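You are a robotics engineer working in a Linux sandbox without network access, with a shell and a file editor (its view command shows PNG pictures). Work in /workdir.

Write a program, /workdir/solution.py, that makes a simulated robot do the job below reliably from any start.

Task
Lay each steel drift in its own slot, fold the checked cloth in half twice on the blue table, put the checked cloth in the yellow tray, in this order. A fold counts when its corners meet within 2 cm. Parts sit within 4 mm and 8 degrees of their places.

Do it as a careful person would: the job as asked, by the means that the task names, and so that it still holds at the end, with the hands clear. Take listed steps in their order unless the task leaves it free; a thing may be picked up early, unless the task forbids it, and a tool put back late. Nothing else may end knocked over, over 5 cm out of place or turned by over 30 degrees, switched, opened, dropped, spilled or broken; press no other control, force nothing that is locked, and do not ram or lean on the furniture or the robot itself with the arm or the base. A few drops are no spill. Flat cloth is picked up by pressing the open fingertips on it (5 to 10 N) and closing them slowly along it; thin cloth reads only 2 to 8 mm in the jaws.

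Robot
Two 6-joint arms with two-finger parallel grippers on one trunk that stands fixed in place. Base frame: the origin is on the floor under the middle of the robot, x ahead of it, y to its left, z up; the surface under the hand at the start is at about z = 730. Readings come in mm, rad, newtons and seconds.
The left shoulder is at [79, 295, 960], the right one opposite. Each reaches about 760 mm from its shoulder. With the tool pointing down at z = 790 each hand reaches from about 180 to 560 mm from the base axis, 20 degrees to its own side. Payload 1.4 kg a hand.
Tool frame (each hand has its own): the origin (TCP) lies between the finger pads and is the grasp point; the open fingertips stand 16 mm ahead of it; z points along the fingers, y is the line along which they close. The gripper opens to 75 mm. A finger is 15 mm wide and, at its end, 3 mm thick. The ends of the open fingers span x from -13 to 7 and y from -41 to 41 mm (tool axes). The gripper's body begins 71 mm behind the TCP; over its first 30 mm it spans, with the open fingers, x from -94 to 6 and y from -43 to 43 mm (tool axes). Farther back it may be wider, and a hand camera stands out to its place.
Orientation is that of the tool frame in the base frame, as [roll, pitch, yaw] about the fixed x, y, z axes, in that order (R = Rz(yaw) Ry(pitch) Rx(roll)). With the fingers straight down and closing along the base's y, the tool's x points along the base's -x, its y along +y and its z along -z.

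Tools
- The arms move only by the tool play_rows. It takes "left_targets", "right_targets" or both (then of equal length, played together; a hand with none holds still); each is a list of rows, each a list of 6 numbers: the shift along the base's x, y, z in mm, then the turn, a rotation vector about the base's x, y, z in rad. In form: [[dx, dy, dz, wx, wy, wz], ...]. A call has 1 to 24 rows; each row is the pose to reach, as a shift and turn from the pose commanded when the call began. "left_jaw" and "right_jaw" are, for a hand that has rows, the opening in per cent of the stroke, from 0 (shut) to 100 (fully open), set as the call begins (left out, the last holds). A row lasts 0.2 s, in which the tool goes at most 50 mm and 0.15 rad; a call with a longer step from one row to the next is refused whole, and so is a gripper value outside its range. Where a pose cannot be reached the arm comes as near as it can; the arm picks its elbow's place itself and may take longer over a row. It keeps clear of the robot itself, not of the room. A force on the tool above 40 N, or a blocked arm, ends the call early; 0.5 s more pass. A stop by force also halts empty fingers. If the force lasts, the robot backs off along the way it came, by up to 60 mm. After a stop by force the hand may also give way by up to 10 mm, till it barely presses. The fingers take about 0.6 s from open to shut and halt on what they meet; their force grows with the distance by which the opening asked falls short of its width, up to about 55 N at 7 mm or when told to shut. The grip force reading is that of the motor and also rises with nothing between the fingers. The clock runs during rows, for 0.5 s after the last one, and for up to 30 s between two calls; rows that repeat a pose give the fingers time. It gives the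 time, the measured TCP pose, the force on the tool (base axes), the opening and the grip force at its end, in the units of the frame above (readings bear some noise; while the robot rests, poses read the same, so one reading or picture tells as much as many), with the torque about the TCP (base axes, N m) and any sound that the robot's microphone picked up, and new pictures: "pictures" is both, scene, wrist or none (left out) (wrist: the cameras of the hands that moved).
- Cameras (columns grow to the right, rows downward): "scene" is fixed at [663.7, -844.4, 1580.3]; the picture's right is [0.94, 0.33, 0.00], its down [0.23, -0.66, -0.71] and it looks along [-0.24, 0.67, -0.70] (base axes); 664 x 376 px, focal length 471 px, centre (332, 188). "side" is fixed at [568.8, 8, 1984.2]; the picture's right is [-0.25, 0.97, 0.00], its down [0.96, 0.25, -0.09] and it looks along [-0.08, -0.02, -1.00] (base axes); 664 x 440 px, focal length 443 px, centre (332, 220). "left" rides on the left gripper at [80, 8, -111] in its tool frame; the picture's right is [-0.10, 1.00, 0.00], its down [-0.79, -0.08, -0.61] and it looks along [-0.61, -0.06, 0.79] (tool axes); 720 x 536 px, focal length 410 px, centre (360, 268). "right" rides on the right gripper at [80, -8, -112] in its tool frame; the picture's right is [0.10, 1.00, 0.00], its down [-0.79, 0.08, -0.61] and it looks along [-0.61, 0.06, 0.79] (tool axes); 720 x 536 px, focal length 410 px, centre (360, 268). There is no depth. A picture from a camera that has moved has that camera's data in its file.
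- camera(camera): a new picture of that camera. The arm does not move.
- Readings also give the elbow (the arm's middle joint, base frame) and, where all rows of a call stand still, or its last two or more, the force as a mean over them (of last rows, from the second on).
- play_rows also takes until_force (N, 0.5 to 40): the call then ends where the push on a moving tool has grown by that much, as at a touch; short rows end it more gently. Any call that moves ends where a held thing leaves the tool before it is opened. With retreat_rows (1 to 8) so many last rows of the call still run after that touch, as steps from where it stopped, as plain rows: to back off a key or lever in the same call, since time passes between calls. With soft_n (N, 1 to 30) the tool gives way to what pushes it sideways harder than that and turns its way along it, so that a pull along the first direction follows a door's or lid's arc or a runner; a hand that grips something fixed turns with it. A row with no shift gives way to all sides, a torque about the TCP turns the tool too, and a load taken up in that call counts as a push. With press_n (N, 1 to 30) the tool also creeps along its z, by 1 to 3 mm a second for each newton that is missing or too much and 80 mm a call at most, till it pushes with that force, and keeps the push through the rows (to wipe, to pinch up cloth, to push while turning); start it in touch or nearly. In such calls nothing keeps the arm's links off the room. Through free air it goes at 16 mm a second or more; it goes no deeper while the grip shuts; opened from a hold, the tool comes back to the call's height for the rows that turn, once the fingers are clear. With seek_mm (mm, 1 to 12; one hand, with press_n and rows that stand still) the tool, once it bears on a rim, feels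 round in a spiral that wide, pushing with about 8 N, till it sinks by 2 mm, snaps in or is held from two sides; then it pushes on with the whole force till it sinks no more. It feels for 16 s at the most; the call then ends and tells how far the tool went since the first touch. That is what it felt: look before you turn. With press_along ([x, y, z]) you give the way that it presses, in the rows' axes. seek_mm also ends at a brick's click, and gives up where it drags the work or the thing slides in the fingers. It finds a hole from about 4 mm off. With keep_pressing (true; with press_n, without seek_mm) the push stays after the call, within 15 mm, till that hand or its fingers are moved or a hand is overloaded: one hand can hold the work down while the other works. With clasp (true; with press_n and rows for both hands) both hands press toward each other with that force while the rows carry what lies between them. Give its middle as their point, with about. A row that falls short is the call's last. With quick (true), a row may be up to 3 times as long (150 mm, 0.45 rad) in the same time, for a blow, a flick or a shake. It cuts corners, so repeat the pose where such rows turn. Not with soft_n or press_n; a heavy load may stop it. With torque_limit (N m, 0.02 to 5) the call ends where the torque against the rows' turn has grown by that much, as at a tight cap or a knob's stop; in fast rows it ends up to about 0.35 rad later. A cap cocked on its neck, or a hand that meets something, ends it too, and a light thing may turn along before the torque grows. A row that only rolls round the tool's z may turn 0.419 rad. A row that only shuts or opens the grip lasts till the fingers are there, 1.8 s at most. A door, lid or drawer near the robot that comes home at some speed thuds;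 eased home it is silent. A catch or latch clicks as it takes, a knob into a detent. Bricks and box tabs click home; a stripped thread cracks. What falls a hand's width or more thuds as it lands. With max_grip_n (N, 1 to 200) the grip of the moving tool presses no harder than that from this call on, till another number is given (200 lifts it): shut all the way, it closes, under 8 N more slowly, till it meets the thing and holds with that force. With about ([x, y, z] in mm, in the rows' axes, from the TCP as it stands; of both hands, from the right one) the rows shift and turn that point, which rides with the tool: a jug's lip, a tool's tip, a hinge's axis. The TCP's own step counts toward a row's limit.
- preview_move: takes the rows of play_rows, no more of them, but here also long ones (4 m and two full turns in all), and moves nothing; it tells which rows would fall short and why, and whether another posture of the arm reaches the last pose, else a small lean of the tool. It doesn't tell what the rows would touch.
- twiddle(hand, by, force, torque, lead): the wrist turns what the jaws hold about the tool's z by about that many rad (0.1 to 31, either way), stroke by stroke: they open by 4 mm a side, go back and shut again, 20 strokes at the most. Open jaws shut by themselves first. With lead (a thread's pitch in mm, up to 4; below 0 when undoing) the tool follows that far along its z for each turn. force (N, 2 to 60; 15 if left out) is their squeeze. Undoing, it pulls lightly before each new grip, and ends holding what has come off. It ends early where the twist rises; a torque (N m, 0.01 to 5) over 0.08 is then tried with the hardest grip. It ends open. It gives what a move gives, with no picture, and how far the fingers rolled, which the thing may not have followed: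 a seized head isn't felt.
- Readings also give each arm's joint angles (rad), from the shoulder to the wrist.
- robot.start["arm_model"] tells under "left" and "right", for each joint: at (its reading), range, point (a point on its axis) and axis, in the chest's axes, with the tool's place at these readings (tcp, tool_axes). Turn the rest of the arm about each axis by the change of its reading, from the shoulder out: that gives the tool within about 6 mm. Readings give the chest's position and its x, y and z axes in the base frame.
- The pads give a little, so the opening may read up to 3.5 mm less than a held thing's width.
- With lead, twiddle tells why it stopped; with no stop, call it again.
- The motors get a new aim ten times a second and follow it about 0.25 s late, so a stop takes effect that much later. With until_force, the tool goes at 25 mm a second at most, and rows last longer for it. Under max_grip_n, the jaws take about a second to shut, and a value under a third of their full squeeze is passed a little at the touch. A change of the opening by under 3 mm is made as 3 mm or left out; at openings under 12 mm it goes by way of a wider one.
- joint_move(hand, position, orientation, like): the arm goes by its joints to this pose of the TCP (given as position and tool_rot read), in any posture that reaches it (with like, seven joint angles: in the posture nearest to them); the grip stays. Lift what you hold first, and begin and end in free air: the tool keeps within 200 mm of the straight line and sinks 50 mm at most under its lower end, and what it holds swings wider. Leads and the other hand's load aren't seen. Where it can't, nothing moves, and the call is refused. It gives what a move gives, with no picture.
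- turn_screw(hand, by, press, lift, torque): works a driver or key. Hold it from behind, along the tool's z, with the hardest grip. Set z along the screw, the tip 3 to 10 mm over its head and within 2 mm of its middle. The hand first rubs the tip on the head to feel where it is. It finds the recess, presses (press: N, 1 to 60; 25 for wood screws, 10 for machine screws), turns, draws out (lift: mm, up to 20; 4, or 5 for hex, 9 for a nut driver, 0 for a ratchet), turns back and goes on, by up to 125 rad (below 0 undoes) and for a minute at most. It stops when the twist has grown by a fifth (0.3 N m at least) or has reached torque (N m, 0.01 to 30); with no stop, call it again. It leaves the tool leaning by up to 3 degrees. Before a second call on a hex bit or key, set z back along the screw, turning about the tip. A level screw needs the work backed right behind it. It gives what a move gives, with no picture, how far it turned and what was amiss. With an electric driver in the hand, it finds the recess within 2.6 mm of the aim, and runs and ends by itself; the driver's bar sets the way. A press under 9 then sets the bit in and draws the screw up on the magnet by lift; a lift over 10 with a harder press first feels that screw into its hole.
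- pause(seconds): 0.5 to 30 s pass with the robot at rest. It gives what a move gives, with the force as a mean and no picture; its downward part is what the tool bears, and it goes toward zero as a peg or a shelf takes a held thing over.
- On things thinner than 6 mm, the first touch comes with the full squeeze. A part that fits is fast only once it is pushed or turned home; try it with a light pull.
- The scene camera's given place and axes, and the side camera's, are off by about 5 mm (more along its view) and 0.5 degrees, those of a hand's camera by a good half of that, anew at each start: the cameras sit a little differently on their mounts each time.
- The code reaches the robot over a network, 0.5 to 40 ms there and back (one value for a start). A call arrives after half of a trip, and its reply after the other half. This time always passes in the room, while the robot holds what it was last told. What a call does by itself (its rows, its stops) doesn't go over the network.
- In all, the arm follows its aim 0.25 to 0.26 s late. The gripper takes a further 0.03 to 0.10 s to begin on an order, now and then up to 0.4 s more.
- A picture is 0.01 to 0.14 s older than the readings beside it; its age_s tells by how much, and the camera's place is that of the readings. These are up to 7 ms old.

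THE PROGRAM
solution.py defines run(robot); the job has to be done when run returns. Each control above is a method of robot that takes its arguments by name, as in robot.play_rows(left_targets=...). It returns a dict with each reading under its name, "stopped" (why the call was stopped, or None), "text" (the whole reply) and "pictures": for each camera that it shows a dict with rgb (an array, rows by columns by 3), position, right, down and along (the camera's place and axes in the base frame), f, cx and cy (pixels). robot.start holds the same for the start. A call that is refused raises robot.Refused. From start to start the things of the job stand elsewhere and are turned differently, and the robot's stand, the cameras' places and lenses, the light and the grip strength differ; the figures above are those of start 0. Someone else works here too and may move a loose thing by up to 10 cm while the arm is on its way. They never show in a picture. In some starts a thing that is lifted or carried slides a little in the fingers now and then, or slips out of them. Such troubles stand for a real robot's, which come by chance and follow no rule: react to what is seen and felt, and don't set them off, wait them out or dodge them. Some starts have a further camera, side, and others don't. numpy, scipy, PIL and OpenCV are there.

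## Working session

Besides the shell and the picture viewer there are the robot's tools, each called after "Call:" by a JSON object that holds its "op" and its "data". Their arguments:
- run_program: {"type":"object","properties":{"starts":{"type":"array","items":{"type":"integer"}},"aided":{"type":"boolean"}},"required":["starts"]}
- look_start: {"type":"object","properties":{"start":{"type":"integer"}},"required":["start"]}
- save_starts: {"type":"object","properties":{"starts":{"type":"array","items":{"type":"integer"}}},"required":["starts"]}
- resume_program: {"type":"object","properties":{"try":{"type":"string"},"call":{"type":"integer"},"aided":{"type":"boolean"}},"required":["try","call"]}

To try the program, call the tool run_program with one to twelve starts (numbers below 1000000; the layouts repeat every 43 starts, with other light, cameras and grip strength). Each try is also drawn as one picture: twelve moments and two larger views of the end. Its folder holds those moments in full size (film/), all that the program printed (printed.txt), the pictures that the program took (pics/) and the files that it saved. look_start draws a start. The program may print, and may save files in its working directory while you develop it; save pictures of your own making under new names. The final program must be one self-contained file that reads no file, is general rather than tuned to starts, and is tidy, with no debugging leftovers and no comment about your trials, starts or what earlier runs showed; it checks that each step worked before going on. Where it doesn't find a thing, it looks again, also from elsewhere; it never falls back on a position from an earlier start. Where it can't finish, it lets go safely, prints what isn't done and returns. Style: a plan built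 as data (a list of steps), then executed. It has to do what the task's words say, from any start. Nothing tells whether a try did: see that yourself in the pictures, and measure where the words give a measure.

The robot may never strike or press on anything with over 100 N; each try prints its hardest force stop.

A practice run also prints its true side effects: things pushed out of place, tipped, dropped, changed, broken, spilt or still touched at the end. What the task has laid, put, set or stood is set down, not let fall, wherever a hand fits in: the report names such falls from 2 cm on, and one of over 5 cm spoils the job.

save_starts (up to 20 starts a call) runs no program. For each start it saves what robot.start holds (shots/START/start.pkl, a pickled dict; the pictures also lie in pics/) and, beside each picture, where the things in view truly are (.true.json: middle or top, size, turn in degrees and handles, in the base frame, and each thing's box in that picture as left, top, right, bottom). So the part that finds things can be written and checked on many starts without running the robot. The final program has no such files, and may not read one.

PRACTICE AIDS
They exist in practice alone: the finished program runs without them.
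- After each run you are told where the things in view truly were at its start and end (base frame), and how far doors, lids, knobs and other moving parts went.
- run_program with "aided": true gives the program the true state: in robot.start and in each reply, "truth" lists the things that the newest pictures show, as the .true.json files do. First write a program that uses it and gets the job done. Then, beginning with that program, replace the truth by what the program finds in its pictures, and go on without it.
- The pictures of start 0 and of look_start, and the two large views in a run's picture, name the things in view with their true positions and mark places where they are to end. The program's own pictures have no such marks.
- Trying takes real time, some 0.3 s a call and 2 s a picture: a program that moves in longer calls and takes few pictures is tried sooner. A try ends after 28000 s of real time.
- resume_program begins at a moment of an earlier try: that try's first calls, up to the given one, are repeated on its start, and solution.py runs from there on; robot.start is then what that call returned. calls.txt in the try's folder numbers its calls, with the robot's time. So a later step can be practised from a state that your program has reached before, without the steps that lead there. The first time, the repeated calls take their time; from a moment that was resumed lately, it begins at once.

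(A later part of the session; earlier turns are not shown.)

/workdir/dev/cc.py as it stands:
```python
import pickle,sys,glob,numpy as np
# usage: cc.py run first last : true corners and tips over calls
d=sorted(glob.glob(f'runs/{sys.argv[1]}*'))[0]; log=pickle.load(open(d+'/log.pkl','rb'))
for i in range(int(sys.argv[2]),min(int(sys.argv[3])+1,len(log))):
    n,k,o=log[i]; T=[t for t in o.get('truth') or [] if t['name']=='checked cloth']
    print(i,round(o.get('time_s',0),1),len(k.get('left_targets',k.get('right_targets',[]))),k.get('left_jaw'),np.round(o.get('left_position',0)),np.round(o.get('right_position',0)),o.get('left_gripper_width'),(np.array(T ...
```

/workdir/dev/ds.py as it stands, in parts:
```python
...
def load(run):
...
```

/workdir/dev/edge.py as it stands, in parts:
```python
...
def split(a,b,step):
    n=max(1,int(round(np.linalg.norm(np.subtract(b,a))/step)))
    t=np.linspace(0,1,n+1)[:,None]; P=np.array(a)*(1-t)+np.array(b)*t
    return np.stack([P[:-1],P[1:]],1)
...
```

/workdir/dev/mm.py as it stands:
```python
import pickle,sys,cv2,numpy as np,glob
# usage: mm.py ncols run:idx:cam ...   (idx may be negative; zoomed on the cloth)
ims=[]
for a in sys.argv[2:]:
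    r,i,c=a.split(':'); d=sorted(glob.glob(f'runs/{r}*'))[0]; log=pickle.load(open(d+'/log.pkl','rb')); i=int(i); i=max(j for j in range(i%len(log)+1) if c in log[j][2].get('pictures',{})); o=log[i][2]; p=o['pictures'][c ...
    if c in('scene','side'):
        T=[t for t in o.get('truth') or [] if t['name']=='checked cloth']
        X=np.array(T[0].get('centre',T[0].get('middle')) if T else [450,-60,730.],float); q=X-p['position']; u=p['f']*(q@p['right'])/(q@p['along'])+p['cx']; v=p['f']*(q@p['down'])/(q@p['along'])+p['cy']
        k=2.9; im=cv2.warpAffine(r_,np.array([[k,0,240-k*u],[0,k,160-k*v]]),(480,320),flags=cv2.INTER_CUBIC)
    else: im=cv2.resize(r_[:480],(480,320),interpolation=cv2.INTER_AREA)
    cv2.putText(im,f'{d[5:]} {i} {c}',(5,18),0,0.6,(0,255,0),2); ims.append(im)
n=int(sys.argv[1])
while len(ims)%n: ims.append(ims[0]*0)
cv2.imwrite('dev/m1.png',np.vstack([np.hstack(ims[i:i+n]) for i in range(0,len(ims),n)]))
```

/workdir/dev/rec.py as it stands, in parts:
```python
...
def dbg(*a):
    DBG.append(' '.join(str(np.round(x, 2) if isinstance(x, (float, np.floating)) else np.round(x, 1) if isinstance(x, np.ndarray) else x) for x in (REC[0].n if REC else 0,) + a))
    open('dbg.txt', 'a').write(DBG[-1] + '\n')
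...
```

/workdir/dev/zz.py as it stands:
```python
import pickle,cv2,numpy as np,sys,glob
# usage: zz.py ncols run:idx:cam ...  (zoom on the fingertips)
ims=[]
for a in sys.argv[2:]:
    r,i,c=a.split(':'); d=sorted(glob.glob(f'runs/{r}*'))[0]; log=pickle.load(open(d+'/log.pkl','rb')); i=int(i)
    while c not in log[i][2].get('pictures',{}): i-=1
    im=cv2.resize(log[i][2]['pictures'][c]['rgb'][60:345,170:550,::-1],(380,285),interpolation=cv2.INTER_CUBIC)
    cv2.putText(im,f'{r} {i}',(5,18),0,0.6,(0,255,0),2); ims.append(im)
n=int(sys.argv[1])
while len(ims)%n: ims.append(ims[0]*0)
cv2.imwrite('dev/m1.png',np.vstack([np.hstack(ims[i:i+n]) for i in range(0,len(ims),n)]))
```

Call:
{"op": "run_program", "data": {"starts": [12,15,16,23,33,37,3,20], "aided": true}}

```text
start 12: the program ran to its end; ended at 621 s after 329 calls; force stops 0; side effects: none; picture: runs/095_start12/film.png
truly, at the start (base frame, mm): long drift middle [437.0, 168.0, 738.0], turned -92.0 degrees; medium drift middle [354.0, 342.0, 738.0], turned -85.0 degrees; short drift middle [444.0, 367.0, 738.0], turned -108.0 degrees; stubby drift middle [500.0, 348.0, 738.0], turned 96.0 degrees; tiny drift middle [512.0, 120.0, 738.0], turned -132.0 degrees; checked cloth middle [602.0, -88.0, 731.0], its own corners [[433.0, 55.0, 731.0], [459.0, -252.0, 731.0], [774.0, -231.0, 731.0], [747.0, 83.0, 731.0]], 100% lying open; blue table top [595.0, -15.0, 730.0], turned -90.0 degrees; yellow tray top [562.0, -370.0, 734.0], turned -92.0 degrees; yellow tray middle [562.0, -370.0, 745.0], turned -92.0 degrees
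truly, at the end (base frame, mm): long drift middle [629.0, 336.0, 754.0], turned 0.0 degrees; medium drift middle [629.0, 287.0, 754.0], turned -180.0 degrees; short drift middle [629.0, 241.0, 754.0], turned 180.0 degrees; stubby drift middle [629.0, 192.0, 754.0], turned 0.0 degrees; tiny drift middle [629.0, 144.0, 754.0], turned 0.0 degrees; checked cloth middle [473.0, -74.0, 737.0], its own corners [[559.0, -15.0, 737.0], [560.0, -16.0, 732.0], [558.0, -10.0, 731.0], [530.0, -29.0, 743.0]], 24% lying open; blue table top [595.0, -15.0, 730.0], turned -90.0 degrees; yellow tray top [562.0, -370.0, 734.0], turned -92.0 degrees; yellow tray middle [562.0, -370.0, 745.0], turned -92.0 degrees
truly, parts that move: door turns from 0 (shut) to 100 (open) degrees: 0 at the start, 0 to 0 on the way, 0 at the end
variant 0
201 scoop 40 37 jaws 2.4 2.1 behind 0.0 0.0 | 216 fold1 L 0,-12,2 R -7,-1,4 top 11 | 227 fold1 L 10,-4,2 R -2,-7,4 top 10 | 243 scoop 50 51 jaws 5.1 5.7 behind 0.0 0.0 | 259 fold2 2,-1,-12 -4,-9,-13 -1,-2,-15 ALL 16 top 22 | 279 scoop 49 jaws 2.1 behind 1.0 | 294 scoop 48 jaws 2.4 behind 1.0 | 309 scoop 50 jaws 3.3 behind 0.93 | 325 scoop 51 jaws 3.9 behind 1.0 | 329 FAILED Trouble('the folded cloth cannot be taken up')

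start 15: the program ran to its end; ended at 544 s after 302 calls; force stops 0; side effects: none; picture: runs/095_start15/film.png
truly, at the start (base frame, mm): long drift middle [309.0, 207.0, 738.0], turned -90.0 degrees; medium drift middle [432.0, 151.0, 738.0], turned 84.0 degrees; short drift middle [485.0, 90.0, 738.0], turned -90.0 degrees; stubby drift middle [552.0, 370.0, 738.0], turned -169.0 degrees; tiny drift middle [386.0, 50.0, 738.0], turned -167.0 degrees; checked cloth middle [574.0, -138.0, 731.0], its own corners [[404.0, 4.0, 731.0], [435.0, -310.0, 731.0], [747.0, -280.0, 731.0], [718.0, 34.0, 731.0]], 100% lying open; blue table top [595.0, -65.0, 730.0], turned -90.0 degrees; yellow tray top [439.0, -448.0, 734.0], turned -93.0 degrees; yellow tray middle [439.0, -448.0, 745.0], turned -93.0 degrees
truly, at the end (base frame, mm): long drift middle [629.0, 287.0, 754.0], turned 0.0 degrees; medium drift middle [629.0, 239.0, 754.0], turned 0.0 degrees; short drift middle [629.0, 190.0, 754.0], turned 0.0 degrees; stubby drift middle [629.0, 142.0, 754.0], turned 180.0 degrees; tiny drift middle [629.0, 95.0, 754.0], turned 180.0 degrees; checked cloth middle [435.0, -431.0, 740.0], its own corners [[515.0, -355.0, 752.0], [510.0, -353.0, 738.0], [507.0, -350.0, 735.0], [485.0, -382.0, 744.0]], 26% lying open; blue table top [595.0, -65.0, 730.0], turned -90.0 degrees; yellow tray top [439.0, -448.0, 734.0], turned -93.0 degrees; yellow tray middle [439.0, -448.0, 745.0], turned -93.0 degrees; door middle [-149.0, 472.0, 999.0], turned to 0.0 degrees (shut 0.0, open 100.0)
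truly, parts that move: door turns from 0 (shut) to 100 (open) degrees: 0 at the start, 0 to 0 on the way, 0 at the end
variant 0
197 scoop 39 37 jaws 2.4 2.4 behind 0.0 0.0 | 213 fold1 L 26,-24,0 R -8,1,2 top 20 | 225 fold1 L 33,15,0 R -5,-8,3 top 20 | 241 scoop 48 52 jaws 3.4 4.2 behind 0.0 0.0 | 257 fold2 55,-8,6 53,-10,-10 53,-4,-11 ALL 55 top 37 | 278 scoop 47 jaws 2.9 behind 0.56 | 293 scoop 47 jaws 2.9 behind 0.21 | 301 end 30,27,8 25,29,-6 22,32,-9 ALL 41 top 47

start 16: the program ran to its end; ended at 581 s after 328 calls; force stops 0; side effects: none; picture: runs/095_start16/film.png
truly, at the start (base frame, mm): long drift middle [410.0, 280.0, 738.0], turned -90.0 degrees; medium drift middle [342.0, 244.0, 738.0], turned 125.0 degrees; short drift middle [388.0, 392.0, 738.0], turned -170.0 degrees; stubby drift middle [509.0, 379.0, 738.0], turned -103.0 degrees; tiny drift middle [445.0, 149.0, 738.0], turned -92.0 degrees; checked cloth middle [505.0, -25.0, 731.0], its own corners [[325.0, 105.0, 731.0], [378.0, -207.0, 731.0], [688.0, -155.0, 731.0], [636.0, 157.0, 731.0]], 100% lying open; blue table top [595.0, 35.0, 730.0], turned -90.0 degrees; yellow tray top [613.0, -318.0, 734.0], turned -90.0 degrees
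truly, at the end (base frame, mm): long drift middle [629.0, 386.0, 754.0], turned -1.0 degrees; medium drift middle [629.0, 338.0, 754.0], turned -180.0 degrees; short drift middle [629.0, 290.0, 754.0], turned -180.0 degrees; stubby drift middle [629.0, 242.0, 754.0], turned 180.0 degrees; tiny drift middle [629.0, 195.0, 754.0], turned 0.0 degrees; checked cloth middle [602.0, -304.0, 741.0], its own corners [[695.0, -245.0, 737.0], [687.0, -227.0, 737.0], [682.0, -227.0, 735.0], [603.0, -265.0, 738.0]], 27% lying open; blue table top [595.0, 35.0, 730.0], turned -90.0 degrees; yellow tray top [613.0, -318.0, 734.0], turned -90.0 degrees; yellow tray middle [613.0, -318.0, 745.0], turned -90.0 degrees
truly, parts that move: door turns from 0 (shut) to 100 (open) degrees: 0 at the start, 0 to 0 on the way, 0 at the end
variant 0
192 scoop 37 35 jaws 2.0 2.6 behind 0.0 0.0 | 208 fold1 L 24,-10,8 R -3,7,2 top 20 | 218 fold1 L 20,18,8 R -7,1,2 top 20 | 233 scoop 50 49 jaws 2.5 4.7 behind 0.0 0.0 | 249 fold2 100,143,-18 105,133,-21 105,124,-22 ALL 175 top 30 | 268 scoop 50 jaws 3.6 behind 1.0 | 285 scoop 51 jaws 4.1 behind 1.0 | 302 scoop 54 jaws 3.7 behind 1.0 | 319 scoop 53 jaws 3.1 behind 0.41 | 327 end 92,20,-1 84,38,-1 79,38,-3 ALL 94 top 39

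start 23: the program ran to its end; ended at 472 s after 287 calls; force stops 0; side effects: none; picture: runs/095_start23/film.png
truly, at the start (base frame, mm): long drift middle [360.0, 180.0, 738.0], turned -90.0 degrees; medium drift middle [297.0, 245.0, 738.0], turned -87.0 degrees; short drift middle [424.0, 143.0, 738.0], turned -79.0 degrees; stubby drift middle [431.0, 285.0, 738.0], turned 161.0 degrees; tiny drift middle [359.0, 59.0, 738.0], turned -2.0 degrees; checked cloth middle [464.0, -125.0, 731.0], its own corners [[308.0, 32.0, 731.0], [310.0, -284.0, 731.0], [623.0, -283.0, 731.0], [623.0, 33.0, 731.0]], 100% lying open; blue table top [545.0, -65.0, 730.0], turned -90.0 degrees; yellow tray top [386.0, -449.0, 734.0], turned -91.0 degrees
truly, at the end (base frame, mm): long drift middle [579.0, 286.0, 754.0], turned 0.0 degrees; medium drift middle [579.0, 237.0, 754.0], turned -1.0 degrees; short drift middle [579.0, 190.0, 754.0], turned -1.0 degrees; stubby drift middle [579.0, 141.0, 754.0], turned 180.0 degrees; tiny drift middle [579.0, 95.0, 754.0], turned 0.0 degrees; checked cloth middle [379.0, -448.0, 743.0], its own corners [[485.0, -430.0, 735.0], [453.0, -366.0, 737.0], [451.0, -362.0, 735.0], [458.0, -425.0, 748.0]], 27% lying open; blue table top [545.0, -65.0, 730.0], turned -90.0 degrees; yellow tray top [386.0, -449.0, 734.0], turned -91.0 degrees; yellow tray middle [386.0, -449.0, 745.0], turned -91.0 degrees
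variant 0
166 scoop 41 38 jaws 2.3 2.3 behind 0.0 0.0 | 182 fold1 L 6,-13,2 R -8,2,11 top 19 | 193 fold1 L 14,2,2 R -4,-7,9 top 18 | 209 scoop 51 52 jaws 4.6 3.8 behind 0.0 0.0 | 225 fold2 12,3,-10 7,9,-17 8,15,-19 ALL 25 top 20 | 244 scoop 45 jaws 2.6 behind 0.98 | 261 scoop 46 jaws 2.3 behind 1.0 | 278 scoop 46 jaws 3.2 behind 0.0 | 286 end 27,-5,-13 -5,59,-11 -7,63,-13 ALL 76 top 51

start 33: the program ran to its end; ended at 422 s after 248 calls; force stops 0; side effects: none; picture: runs/095_start33/film.png
truly, at the start (base frame, mm): long drift middle [395.0, 266.0, 738.0], turned -91.0 degrees; medium drift middle [386.0, 436.0, 738.0], turned 67.0 degrees; short drift middle [496.0, 245.0, 738.0], turned -88.0 degrees; stubby drift middle [335.0, 284.0, 738.0], turned 84.0 degrees; tiny drift middle [487.0, 463.0, 738.0], turned -118.0 degrees; checked cloth middle [586.0, 34.0, 731.0], its own corners [[435.0, 196.0, 731.0], [427.0, -120.0, 731.0], [740.0, -128.0, 731.0], [750.0, 187.0, 731.0]], 100% lying open; blue table top [595.0, 85.0, 730.0], turned -90.0 degrees; yellow tray top [474.0, -305.0, 734.0], turned -86.0 degrees; yellow tray middle [474.0, -305.0, 745.0], turned -86.0 degrees
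truly, at the end (base frame, mm): long drift middle [629.0, 436.0, 754.0], turned 0.0 degrees; medium drift middle [629.0, 387.0, 754.0], turned 0.0 degrees; short drift middle [629.0, 340.0, 754.0], turned 0.0 degrees; stubby drift middle [629.0, 292.0, 754.0], turned 0.0 degrees; tiny drift middle [630.0, 243.0, 754.0], turned 180.0 degrees; checked cloth middle [465.0, -291.0, 742.0], its own corners [[563.0, -243.0, 735.0], [529.0, -210.0, 739.0], [528.0, -211.0, 735.0], [523.0, -244.0, 747.0]], 26% lying open; blue table top [595.0, 85.0, 730.0], turned -90.0 degrees; yellow tray top [474.0, -305.0, 734.0], turned -86.0 degrees; yellow tray middle [474.0, -305.0, 745.0], turned -86.0 degrees
variant 0
163 scoop 36 38 jaws 3.1 2.3 behind 0.0 0.0 | 177 fold1 L 14,-16,10 R -1,1,8 top 20 | 188 fold1 L 16,8,11 R 0,1,8 top 20 | 204 scoop 50 51 jaws 9.9 2.6 behind 0.0 0.0 | 220 fold2 44,25,-8 40,31,-8 40,29,-11 ALL 51 top 29 | 239 scoop 48 jaws 3.4 behind 0.0 | 247 end 40,1,-12 6,34,-8 5,33,-12 ALL 47 top 47

start 37: the program ran to its end; ended at 540 s after 306 calls; force stops 0; side effects: none; picture: runs/095_start37/film.png
truly, at the start (base frame, mm): long drift middle [307.0, 204.0, 738.0], turned -99.0 degrees; medium drift middle [254.0, 330.0, 738.0], turned -92.0 degrees; short drift middle [357.0, 181.0, 738.0], turned -93.0 degrees; stubby drift middle [358.0, 428.0, 738.0], turned 146.0 degrees; tiny drift middle [397.0, 316.0, 738.0], turned -91.0 degrees; checked cloth middle [402.0, -37.0, 731.0], its own corners [[225.0, 96.0, 731.0], [272.0, -216.0, 731.0], [583.0, -170.0, 731.0], [536.0, 142.0, 731.0]], 100% lying open; blue table top [495.0, 35.0, 730.0], turned -90.0 degrees; yellow tray top [476.0, -342.0, 734.0], turned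 -84.0 degrees
truly, at the end (base frame, mm): long drift middle [529.0, 386.0, 754.0], turned 0.0 degrees; medium drift middle [529.0, 338.0, 754.0], turned 0.0 degrees; short drift middle [529.0, 289.0, 754.0], turned -1.0 degrees; stubby drift middle [529.0, 243.0, 754.0], turned 179.0 degrees; tiny drift middle [529.0, 194.0, 754.0], turned 0.0 degrees; checked cloth middle [471.0, -328.0, 744.0], its own corners [[531.0, -229.0, 756.0], [538.0, -324.0, 738.0], [532.0, -246.0, 735.0], [495.0, -255.0, 765.0]], 23% lying open; blue table top [495.0, 35.0, 730.0], turned -90.0 degrees; yellow tray top [476.0, -342.0, 734.0], turned -84.0 degrees; yellow tray middle [476.0, -342.0, 745.0], turned -84.0 degrees
  REACH 59
variant 0
211 scoop 38 36 jaws 2.5 1.7 behind 0.0 0.0 | 226 fold1 L -6,-14,11 R -68,2,13 top 22 | 236 fold1 L 6,-16,10 R -29,-61,13 top 22 | 260 scoop 46 54 jaws 2.8 5.6 behind 0.0 0.0 | 276 fold2 7,22,-24 -32,-59,-21 -4,14,-24 ALL 89 top 28 | 297 scoop 46 jaws 3.1 behind 0.08 | 305 end 36,26,-9 43,-69,-27 37,9,-30 ALL 96 top 47

start 3: the program ran to its end; ended at 706 s after 396 calls; force stops 0; side effects: none; picture: runs/095_start3/film.png
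truly, at the start (base frame, mm): long drift middle [367.0, 248.0, 738.0], turned 93.0 degrees; medium drift middle [320.0, 302.0, 738.0], turned -84.0 degrees; short drift middle [415.0, 275.0, 738.0], turned -85.0 degrees; stubby drift middle [533.0, 467.0, 738.0], turned -60.0 degrees; tiny drift middle [438.0, 168.0, 738.0], turned -88.0 degrees; checked cloth middle [435.0, -31.0, 731.0], its own corners [[257.0, 101.0, 731.0], [307.0, -211.0, 731.0], [617.0, -162.0, 731.0], [568.0, 150.0, 731.0]], 100% lying open; blue table top [545.0, 35.0, 730.0], turned -90.0 degrees; yellow tray top [479.0, -329.0, 734.0], turned -90.0 degrees; yellow tray middle [479.0, -329.0, 745.0], turned -90.0 degrees
truly, at the end (base frame, mm): long drift middle [579.0, 385.0, 754.0], turned 0.0 degrees; medium drift middle [579.0, 338.0, 754.0], turned 0.0 degrees; short drift middle [579.0, 290.0, 754.0], turned 0.0 degrees; stubby drift middle [579.0, 242.0, 754.0], turned 180.0 degrees; tiny drift middle [579.0, 195.0, 754.0], turned 0.0 degrees; checked cloth middle [430.0, -99.0, 736.0], its own corners [[472.0, 5.0, 736.0], [475.0, 6.0, 732.0], [472.0, 7.0, 731.0], [403.0, -160.0, 764.0]], 26% lying open; blue table top [545.0, 35.0, 730.0], turned -90.0 degrees; yellow tray top [479.0, -329.0, 734.0], turned -90.0 degrees; yellow tray middle [479.0, -329.0, 745.0], turned -90.0 degrees
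variant 0
269 scoop 36 37 jaws 2.5 2.5 behind 0.0 0.0 | 285 fold1 L 21,-22,0 R -5,4,11 top 20 | 296 fold1 L 26,17,0 R -4,-4,11 top 20 | 312 scoop 46 51 jaws 2.2 4.7 behind 0.0 0.0 | 328 fold2 116,128,-25 118,126,-32 115,128,-33 ALL 175 top 34 | 347 scoop 50 jaws 3.1 behind 0.99 | 362 scoop 51 jaws 3.7 behind 0.51 | 377 scoop 52 jaws 3.7 behind 0.77 | 392 scoop 52 jaws 3.7 behind 0.94 | 396 FAILED Trouble('the folded cloth cannot be taken up')

start 20: the program ran to its end; ended at 487 s after 288 calls; force stops 0; side effects: none; picture: runs/095_start20/film.png
truly, at the start (base frame, mm): long drift middle [435.0, 348.0, 738.0], turned -90.0 degrees; medium drift middle [336.0, 382.0, 738.0], turned -89.0 degrees; short drift middle [396.0, 190.0, 738.0], turned 171.0 degrees; stubby drift middle [479.0, 509.0, 738.0], turned 40.0 degrees; tiny drift middle [482.0, 251.0, 738.0], turned 84.0 degrees; checked cloth middle [485.0, 15.0, 731.0], its own corners [[312.0, 153.0, 731.0], [350.0, -160.0, 731.0], [662.0, -123.0, 731.0], [625.0, 191.0, 731.0]], 100% lying open; blue table top [545.0, 85.0, 730.0], turned -90.0 degrees; yellow tray top [602.0, -293.0, 734.0], turned -91.0 degrees
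truly, at the end (base frame, mm): long drift middle [579.0, 435.0, 754.0], turned 0.0 degrees; medium drift middle [579.0, 387.0, 754.0], turned 0.0 degrees; short drift middle [579.0, 339.0, 754.0], turned -179.0 degrees; stubby drift middle [579.0, 291.0, 754.0], turned 0.0 degrees; tiny drift middle [579.0, 243.0, 754.0], turned 0.0 degrees; checked cloth middle [595.0, -286.0, 743.0], its own corners [[684.0, -258.0, 735.0], [671.0, -261.0, 737.0], [640.0, -185.0, 755.0], [673.0, -224.0, 740.0]], 29% lying open; blue table top [545.0, 85.0, 730.0], turned -90.0 degrees; yellow tray top [602.0, -293.0, 734.0], turned -91.0 degrees; yellow tray middle [602.0, -293.0, 745.0], turned -91.0 degrees
variant 0
197 scoop 38 40 jaws 2.2 2.5 behind 0.0 0.0 | 213 fold1 L -56,8,6 R -73,12,4 top 19 | 224 fold1 L -19,-57,4 R -25,-69,4 top 18 | 239 scoop 48 50 jaws 2.9 2.9 behind 0.0 0.0 | 253 fold2 -9,-76,-11 -14,-71,-13 4,8,-16 ALL 85 top 22 | 279 scoop 46 jaws 7.2 behind 0.18 | 287 end 11,-34,-5 -2,-37,-3 -33,39,15 ALL 87 top 36
```

```bash
cd /workdir && cat > dev/tagpics.py <<'EOF'
import sys,glob,subprocess
# usage: tagpics.py tool ncols run starts tags nth cams
tool,n,run,starts,tags,nth,cams=sys.argv[1:8]; args=[]
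for s in starts.split(','):
    d=glob.glob(f'runs/{run}_start{s}')[0]; L=open(d+'/dbg.txt').read().splitlines()
    for c in cams.split(','):
        for t in tags.split(','):
            k=[int(l.split()[0]) for l in L if l.split()[2:3]==[t]]
            if k: args.append(f'{d[5:]}:{k[min(int(nth),len(k)-1)]}:{c}')
subprocess.run(['python3',f'dev/{tool}.py',n]+args)
EOF
sed -i "s#d=sorted(glob.glob(f'runs/{r}\*'))\[0\]#d=(glob.glob(f'runs/{r}') or sorted(glob.glob(f'runs/{r}*')))[0]#" dev/zz.py dev/mm.py dev/cc.py
python3 dev/tagpics.py zz 6 095 15,16,3,20,37 lifted,landed,opened 0 left,right; for s in 15 16 3 20 37; do echo $s; grep -E " t (high|spread|landed|opened)|bottom" runs/095_start$s/dbg.txt | head -5 | cut -c1-90; done
```

```text
15
200 t high 357,3,164 360,-293,153 553,-303,0 552,14,0 jaws 2.4 2.4
202 t spread 433,3,96 435,-292,85 553,-303,0 552,14,0 jaws 2.4 2.4
204 bottom [17.  -5.3] [14.5 -5.5] 276.51 276.36
208 t landed 515,-2,24 511,-301,19 580,-302,0 550,14,0 jaws 2.4 2.4
211 t opened 551,-12,37 548,-294,19 582,-302,0 549,14,0 jaws 44.2 43.8
16
195 t high 346,123,151 359,-183,156 549,-186,0 535,130,0 jaws 2.0 2.6
197 t spread 426,126,81 440,-178,86 548,-187,0 536,131,0 jaws 2.0 2.6
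199 bottom [ 7.4 -7.3] [ 5.6 -6.2] 272.38 273.58
203 t landed 503,119,14 512,-186,22 571,-183,0 535,127,0 jaws 2.0 2.8
206 t opened 538,115,25 544,-181,14 571,-185,0 536,126,0 jaws 43.9 43.4
3
272 t high 300,114,164 310,-183,155 503,-187,0 491,130,0 jaws 2.5 2.5
274 t spread 382,115,94 389,-182,85 503,-187,0 491,130,0 jaws 2.5 2.5
276 bottom [ 9.6 -3.2] [10.9 -0.9] 273.37 275.62
280 t landed 463,111,30 463,-186,19 503,-190,0 493,129,0 jaws 2.5 2.5
283 t opened 503,103,35 490,-184,18 503,-190,0 492,128,0 jaws 44.6 44.3
20
200 t high 296,171,152 308,-146,149 489,-139,0 475,178,0 jaws 2.2 2.5
202 t spread 376,173,78 387,-143,79 491,-139,0 474,178,0 jaws 2.2 2.5
204 bottom [-0.5 -4.2] [1.6 3.6] 271.38 279.13
208 t landed 443,170,14 448,-149,14 493,-147,0 485,171,0 jaws 2.2 2.5
211 t opened 434,167,3 420,-149,4 494,-147,0 487,171,0 jaws 43.9 43.9
37
214 t high 288,106,165 297,-185,149 499,-197,0 484,120,0 jaws 2.5 1.7
216 t spread 370,106,96 376,-182,79 499,-197,0 484,120,0 jaws 2.5 1.7
218 bottom [15.2 -6.3] [19.3 -6.3] 273.47 273.29
221 t landed 453,98,29 458,-193,14 510,-201,0 485,115,0 jaws 2.5 1.7
224 t opened 457,103,17 452,-196,10 512,-202,0 485,115,0 jaws 44.0 43.7
```

View /workdir/dev/m1.png

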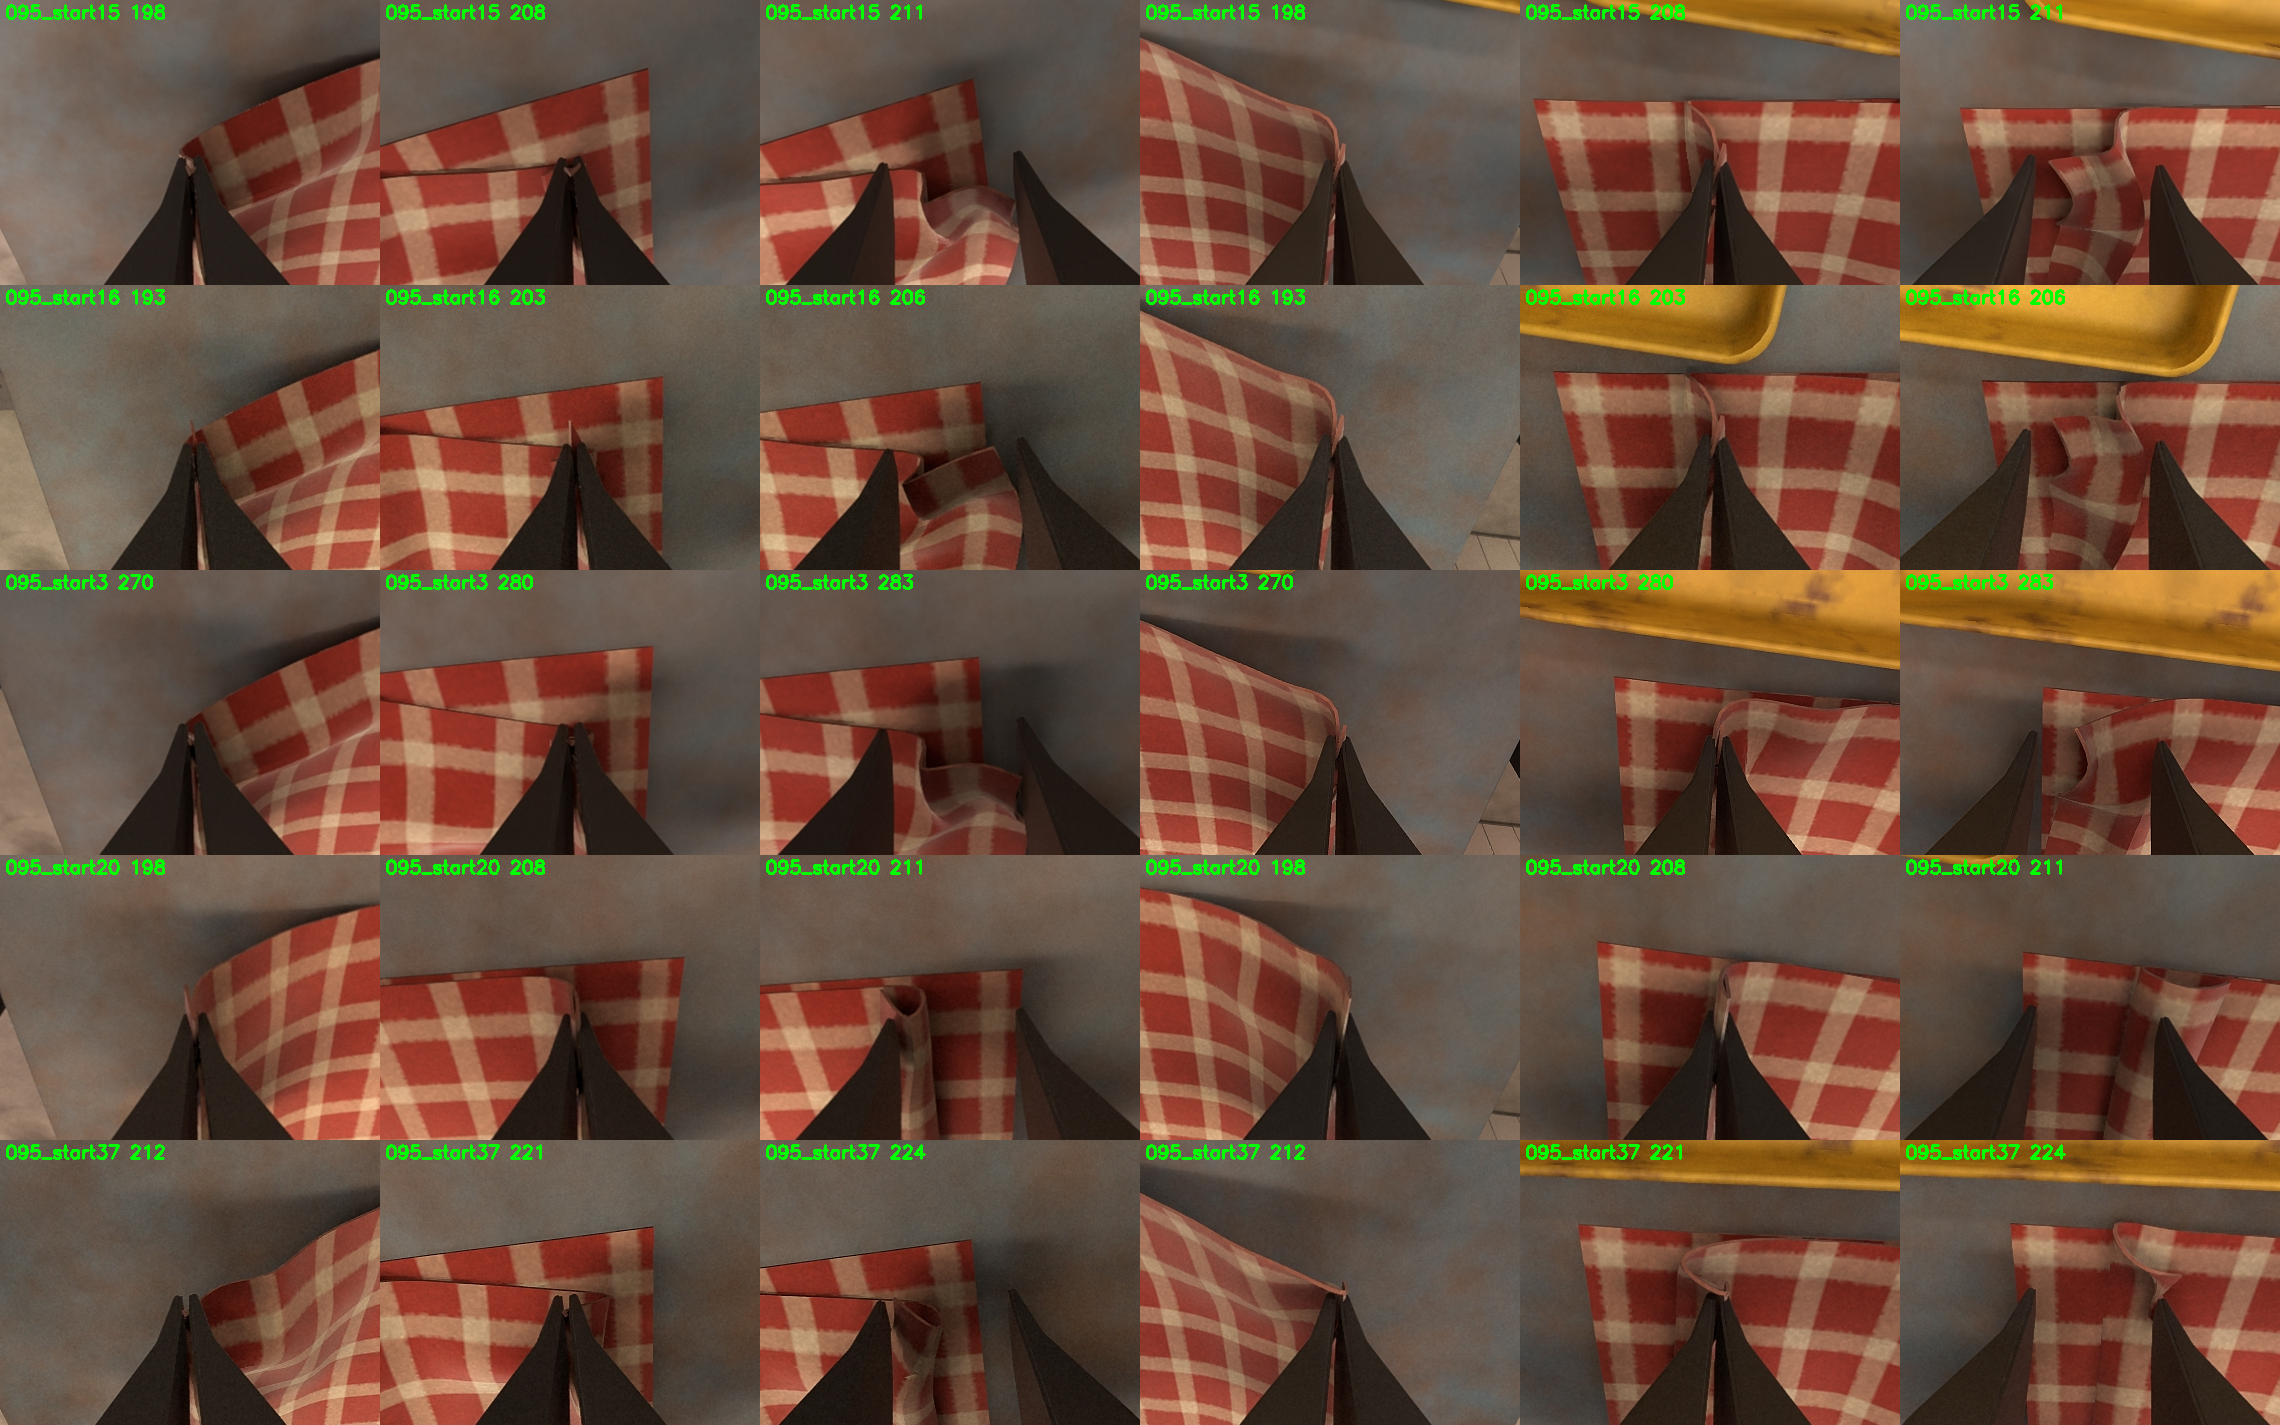

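```bash
cd /workdir && cat > dev/scooppics.py <<'EOF'
import sys,glob,subprocess,pickle
# usage: scooppics.py ncols runs nth cams : pressed, closed, lifted
n,runs,nth,cams=sys.argv[1:5]; args=[]
for r in runs.split(','):
    d=glob.glob(f'runs/{r}')[0]; L=open(d+'/dbg.txt').read().splitlines(); log=pickle.load(open(d+'/log.pkl','rb'))
    k=[int(l.split()[0]) for l in L if ' T scoop' in l][int(nth)]
    for c in cams.split(','):
        j=max(i for i in range(k) if log[i][1].get('right_jaw')==0 and c in log[i][2]['pictures'] and len(log[i][1]['right_targets'])>5)
        args+=[f'{r}:{i}:{c}' for i in (j-1,j,k)]
subprocess.run(['python3','dev/zz.py',n]+args)
EOF
python3 dev/scooppics.py 6 095_start15,095_start3,095_start20,074_start15 0 left,right
```

```text
(no output)
```

View /workdir/dev/m1.png

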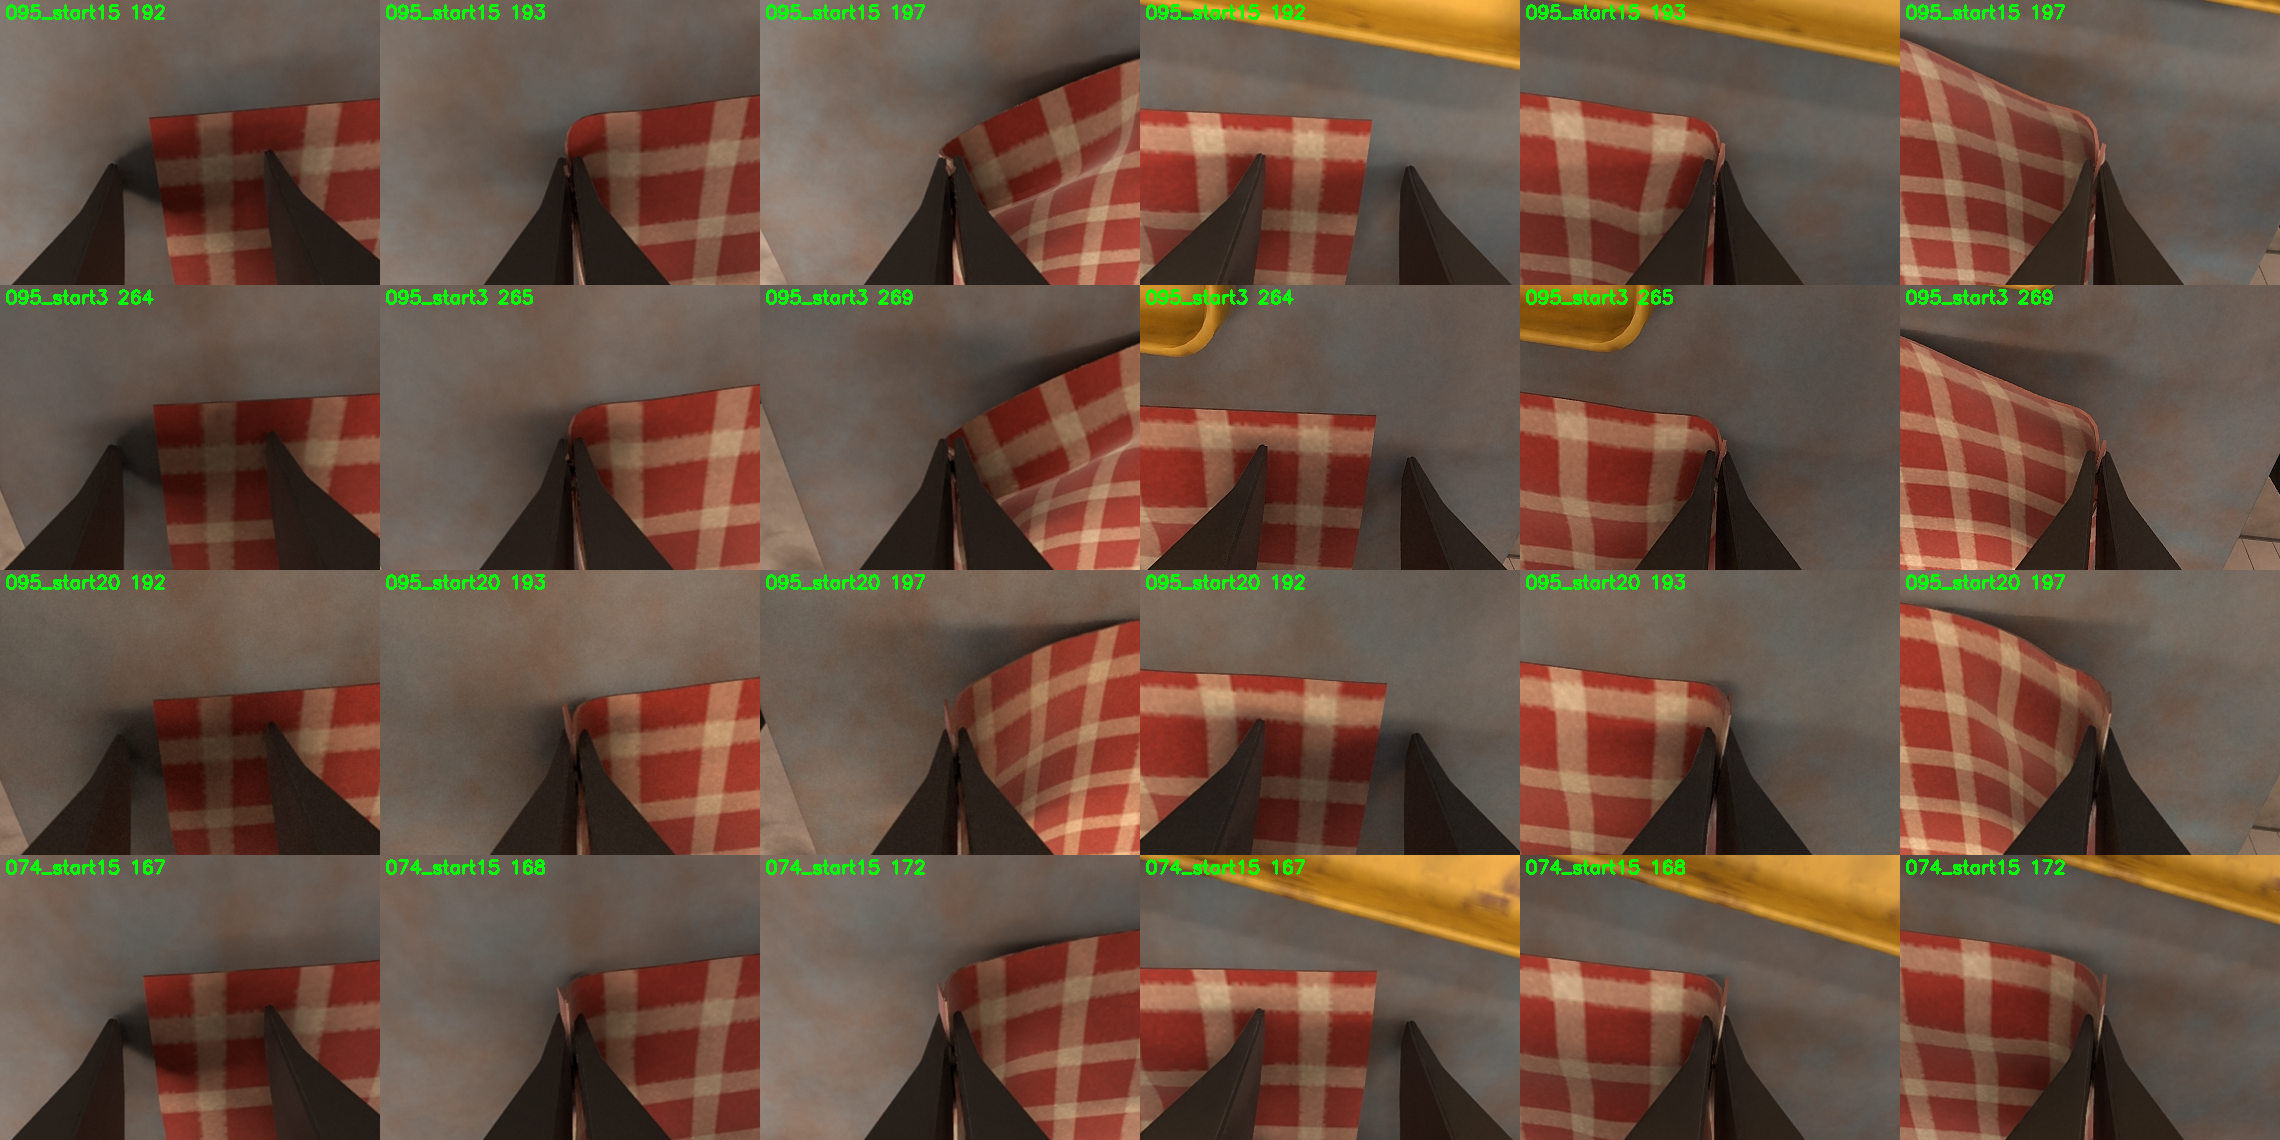

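```bash
cd /workdir; ls dev/e*.py | tr '\n' ' '; for f in dev/e2[0-9].py dev/e30.py; do echo "== $f $(grep -m1 -E '^VAR' $f | cut -c1-260)"; done; cat dev/e29.py | head -50; nproc; python3 -c "import mujoco" 
```

```text
dev/e1.py dev/e10.py dev/e11.py dev/e12.py dev/e13.py dev/e14.py dev/e15.py dev/e16.py dev/e17.py dev/e18.py dev/e19.py dev/e2.py dev/e20.py dev/e21.py dev/e22.py dev/e23.py dev/e24.py dev/e25.py dev/e26.py dev/e27.py dev/e28.py dev/e3.py dev/e30.py dev/e31.py dev/e32.py dev/e33.py dev/e34.py dev/e35.py dev/e36.py dev/e37.py dev/e38.py dev/e4.py dev/e5.py dev/e6.py dev/e7.py dev/e8.py dev/e9.py dev/edge.py == dev/e20.py 
== dev/e21.py 
== dev/e22.py 
== dev/e23.py 
== dev/e24.py 
== dev/e25.py 
== dev/e26.py 
== dev/e27.py 
== dev/e28.py 
== dev/e30.py VAR = [dict(h1=12, W1=40, back=0, soft=1, rl2=0.7), dict(h1=12, W1=40, back=1, soft=0, rl2=0.7), dict(h1=22, W1=60, back=0, soft=0, rl2=0.35)]
2cat: dev/e29.py: No such file or directory
```

```bash
cd /workdir && cat > dev/calls.py <<'EOF'
import pickle,sys,glob,numpy as np
d=glob.glob(f'runs/{sys.argv[1]}')[0]; log=pickle.load(open(d+'/log.pkl','rb')); hands=sys.argv[4].split(',') if len(sys.argv)>4 else ['left']
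for i in range(int(sys.argv[2]),min(int(sys.argv[3])+1,len(log))):
    n,k,o=log[i]
    print(i,round(o.get('time_s',0),1),{a:(round(b) if isinstance(b,float) else b) for a,b in k.items() if 'targets' not in a and 'pict' not in a and 'jaw' not in a},*[f"| n{len(k.get(h+'_targets',[]))} j{k.get(h+'_jaw') and round(k[h+'_jaw']*.75)} {np.round(o[h+'_position']).astype(int).tolist()} r{np.round(np.array(o[h+'_tool_rot']),2).tolist()} F{np.round(o[h+'_ft_force']).astype(int).tolist()} w{o[h+'_gripper_width']}" for h in hands if h+'_position' in o],(o['stopped'] or '')[:30])
EOF
python3 dev/calls.py 074_start15 165 172; python3 dev/calls.py 095_start15 189 197; python3 dev/calls.py 095_start20 191 194;python3 dev/calls.py 095_start3 263 266; ls runs/074_start15; cat dev/e38.py | head -40
```

```text
165 292.1 {} | n2 jNone [422, -13, 757] r[-3.12, 0.0, 1.64] F[-2, 2, -1] w51.9 
166 293.1 {} | n2 jNone [423, -14, 760] r[-3.12, 0.01, 1.64] F[3, -2, -2] w51.9 
167 294.9 {} | n6 jNone [420, -13, 747] r[-3.12, -0.0, 1.63] F[-2, 0, 10] w51.9 
168 301.0 {'max_grip_n': 7} | n12 j0.0 [428, -12, 747] r[3.13, -0.01, 1.63] F[0, 1, 10] w2.9 
169 302.6 {} | n5 jNone [429, -12, 749] r[-3.13, -0.0, 1.63] F[-2, 3, 1] w2.9 
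170 303.7 {} | n3 jNone [429, -12, 749] r[-3.13, -0.0, 1.63] F[-2, 1, 1] w2.9 
171 304.9 {'max_grip_n': 60} | n3 j0.0 [429, -12, 749] r[-3.13, 0.0, 1.63] F[-1, 0, 2] w2.2 
172 306.2 {} | n4 jNone [433, -13, 770] r[-3.11, 0.01, 1.64] F[3, -2, -1] w2.2 
189 336.9 {} | n6 j52 [395, -1, 757] r[-3.12, 0.01, 1.55] F[-1, 1, 1] w51.9 
190 337.8 {} | n2 jNone [396, 0, 758] r[-3.12, 0.0, 1.55] F[-1, 1, 0] w51.9 
191 338.8 {} | n2 jNone [396, 0, 757] r[-3.12, 0.01, 1.56] F[0, 0, 0] w51.9 
192 340.5 {} | n6 jNone [392, 0, 747] r[-3.11, 0.0, 1.55] F[-2, 1, 10] w51.7 
193 346.7 {'max_grip_n': 7} | n12 j0.0 [402, -2, 747] r[3.14, 0.0, 1.55] F[0, 0, 11] w2.5 
194 348.2 {} | n5 jNone [403, -3, 748] r[-3.14, 0.01, 1.55] F[1, 0, 3] w2.4 
195 349.4 {} | n3 jNone [403, -3, 748] r[-3.14, 0.01, 1.55] F[2, 0, 2] w2.4 
196 350.5 {'max_grip_n': 60} | n3 j0.0 [403, -3, 748] r[-3.14, 0.01, 1.55] F[0, -1, 4] w2.4 
197 352.9 {} | n9 jNone [411, -4, 800] r[-3.11, 0.01, 1.56] F[0, 0, 0] w2.4 
191 307.4 {} | n0 jNone [326, 154, 758] r[-3.12, 0.02, 1.66] F[0, 0, 1] w51.8 
192 309.1 {} | n6 jNone [320, 155, 745] r[-3.1, 0.01, 1.67] F[-2, 1, 10] w51.8 
193 315.3 {'max_grip_n': 7} | n12 j0.0 [331, 156, 744] r[3.14, 0.01, 1.66] F[0, 0, 10] w2.9 
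194 316.9 {} | n5 jNone [331, 158, 746] r[-3.13, 0.01, 1.67] F[-1, 0, 1] w2.9 
263 473.8 {} | n6 j52 [320, 96, 759] r[3.13, 0.06, 1.61] F[0, -1, -1] w51.8 
264 475.5 {} | n6 jNone [313, 99, 746] r[-3.14, 0.05, 1.62] F[-1, 1, 9] w51.5 
265 481.5 {'max_grip_n': 7} | n12 j0.0 [324, 97, 746] r[3.1, 0.04, 1.62] F[1, -1, 10] w2.5 
266 483.0 {} | n5 jNone [325, 98, 748] r[3.11, 0.05, 1.62] F[0, 0, 2] w2.5 
calls.txt
dbg.txt
film
film.png
log.pkl
pics
printed.txt
rig.pkl
rig2.pkl
rig3.pkl
rig4.pkl
solution.py
def cs(rig, pictures='scene'):
    rig.stay(rig.arms, 1, pictures=pictures); return np.array(REC[0].truth['checked cloth']['own_corners'])
def grab(C, tracks, cap, gap, F, t, grip):
    rig = C.rig; arms = rig.arms; W = cap + gap; lean = t / W; mid = W / 2 - gap
    goals, above = (C.poses(tracks, mid, 1 + t / 2 + rise, lean, True) for rise in (0, 10))
    C.go(tracks, (mid, 32, lean, True), (mid, 12, lean, True), pace=20, hold=1, jaw=W, max_grip_n=200)
    rig.settle(above, 1.5, 2); rig.press(goals, -3 * UP, rows=3); rig.press(goals, -F * UP, rows=3)
    c = np.array(REC[0].truth['checked cloth']['own_corners']); a = rig.left; u = toward(tracks[a].way)
    inner = ((a.pose(TIP)[:2] - c[[0, 3], :2]) @ u + W / 2).round().astype(int)
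    stop = rig.stay(arms, 6, jaw=0, max_grip_n=grip, pictures='wrist'); j = [a.opening for a in arms]
    rig.press({a: Pose(at(a.pose.p, goals[a].p[2]), goals[a].R) for a in arms}, -UP); rig.stay(arms, 3)
    return {a: tr._replace(start=a.pose(TIP)[:2]) for a, tr in tracks.items()}, j, inner
TR = [(45, 8, 15, 3, 60), (58, 8, 15, 3, 60), (45, 8, 15, 3, 20), (51, 8, 15, 3, 20)] * 2
def go(R):
    run = which(R, '074_start*'); rig, C = resume(R, run, 'rig3')
    for a in rig.arms: a.take(R.start); a.aim = a.read
    k = ticket('v'); home = None
    for T in TR[k % len(TR):] + TR[:k % len(TR)]:
      try:
        strip = C.find(False)
        if home is None: home = strip.centre
        if (home - strip.centre) @ toward(strip.yaw) > 25:
            tr = {rig.right: Track(strip.centre, strip.yaw).moved(50, 0, np.pi / 2)}; d = (home - strip.centre) @ toward(strip.yaw) + 12
            C.go(tr, (0, 60), (0, 15), jaw=40, max_grip_n=200, pace=30); rig.press(C.poses(tr, 0, 3), -3 * UP); tr = {rig.right: tr[rig.right].moved(0, -d)}
            C.go(tr, (0, 3), pace=10, hold=2, force=-3 * UP); C.go(tr, (0, 20), (0, 80)); strip = C.find(False)
        c0 = cs(rig); top = R.truth['checked cloth']['top_z'] - 730; u = toward(strip.yaw)
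        edge = side_track(strip, 0, 0, 0.47); tracks = {a: edge.moved(0, a.side * (80 - INSET)) for a in rig.arms}
        C.hover(tracks, 0, 0.06)
        seen = {a: C.corner(rig.look(a), t, a.side, INSET)._replace(way=t.way) for a, t in tracks.items()}
        held, j, inner = grab(C, seen, *T); n = R.n
        C.go(held, (2, 25, .05), (8, 60, .05), pace=12); c = cs(rig, 'wrist'); jj = [a.opening for a in rig.arms]; tip = rig.left.pose(TIP)
        print(n, *T, '| top', int(top), 'in', *inner, 'jaws', *j, '>', *jj, int(R.last['left_finger_force']), 'z', *(c[[0, 3], 2] - tip[2]).round().astype(int), 's', *(316 - (c[[1, 2], :2] - tip[:2]) @ u - 12).round().astype(int))
        C.go(held, (0, 30), (-8, 16), pace=12, hold=1); rig.stay(rig.arms, 5, jaw=44); C.go(held, (-12, 9), (-50, 9), (-50, 80), pace=12)
      except Trouble as e: print(e); break
```

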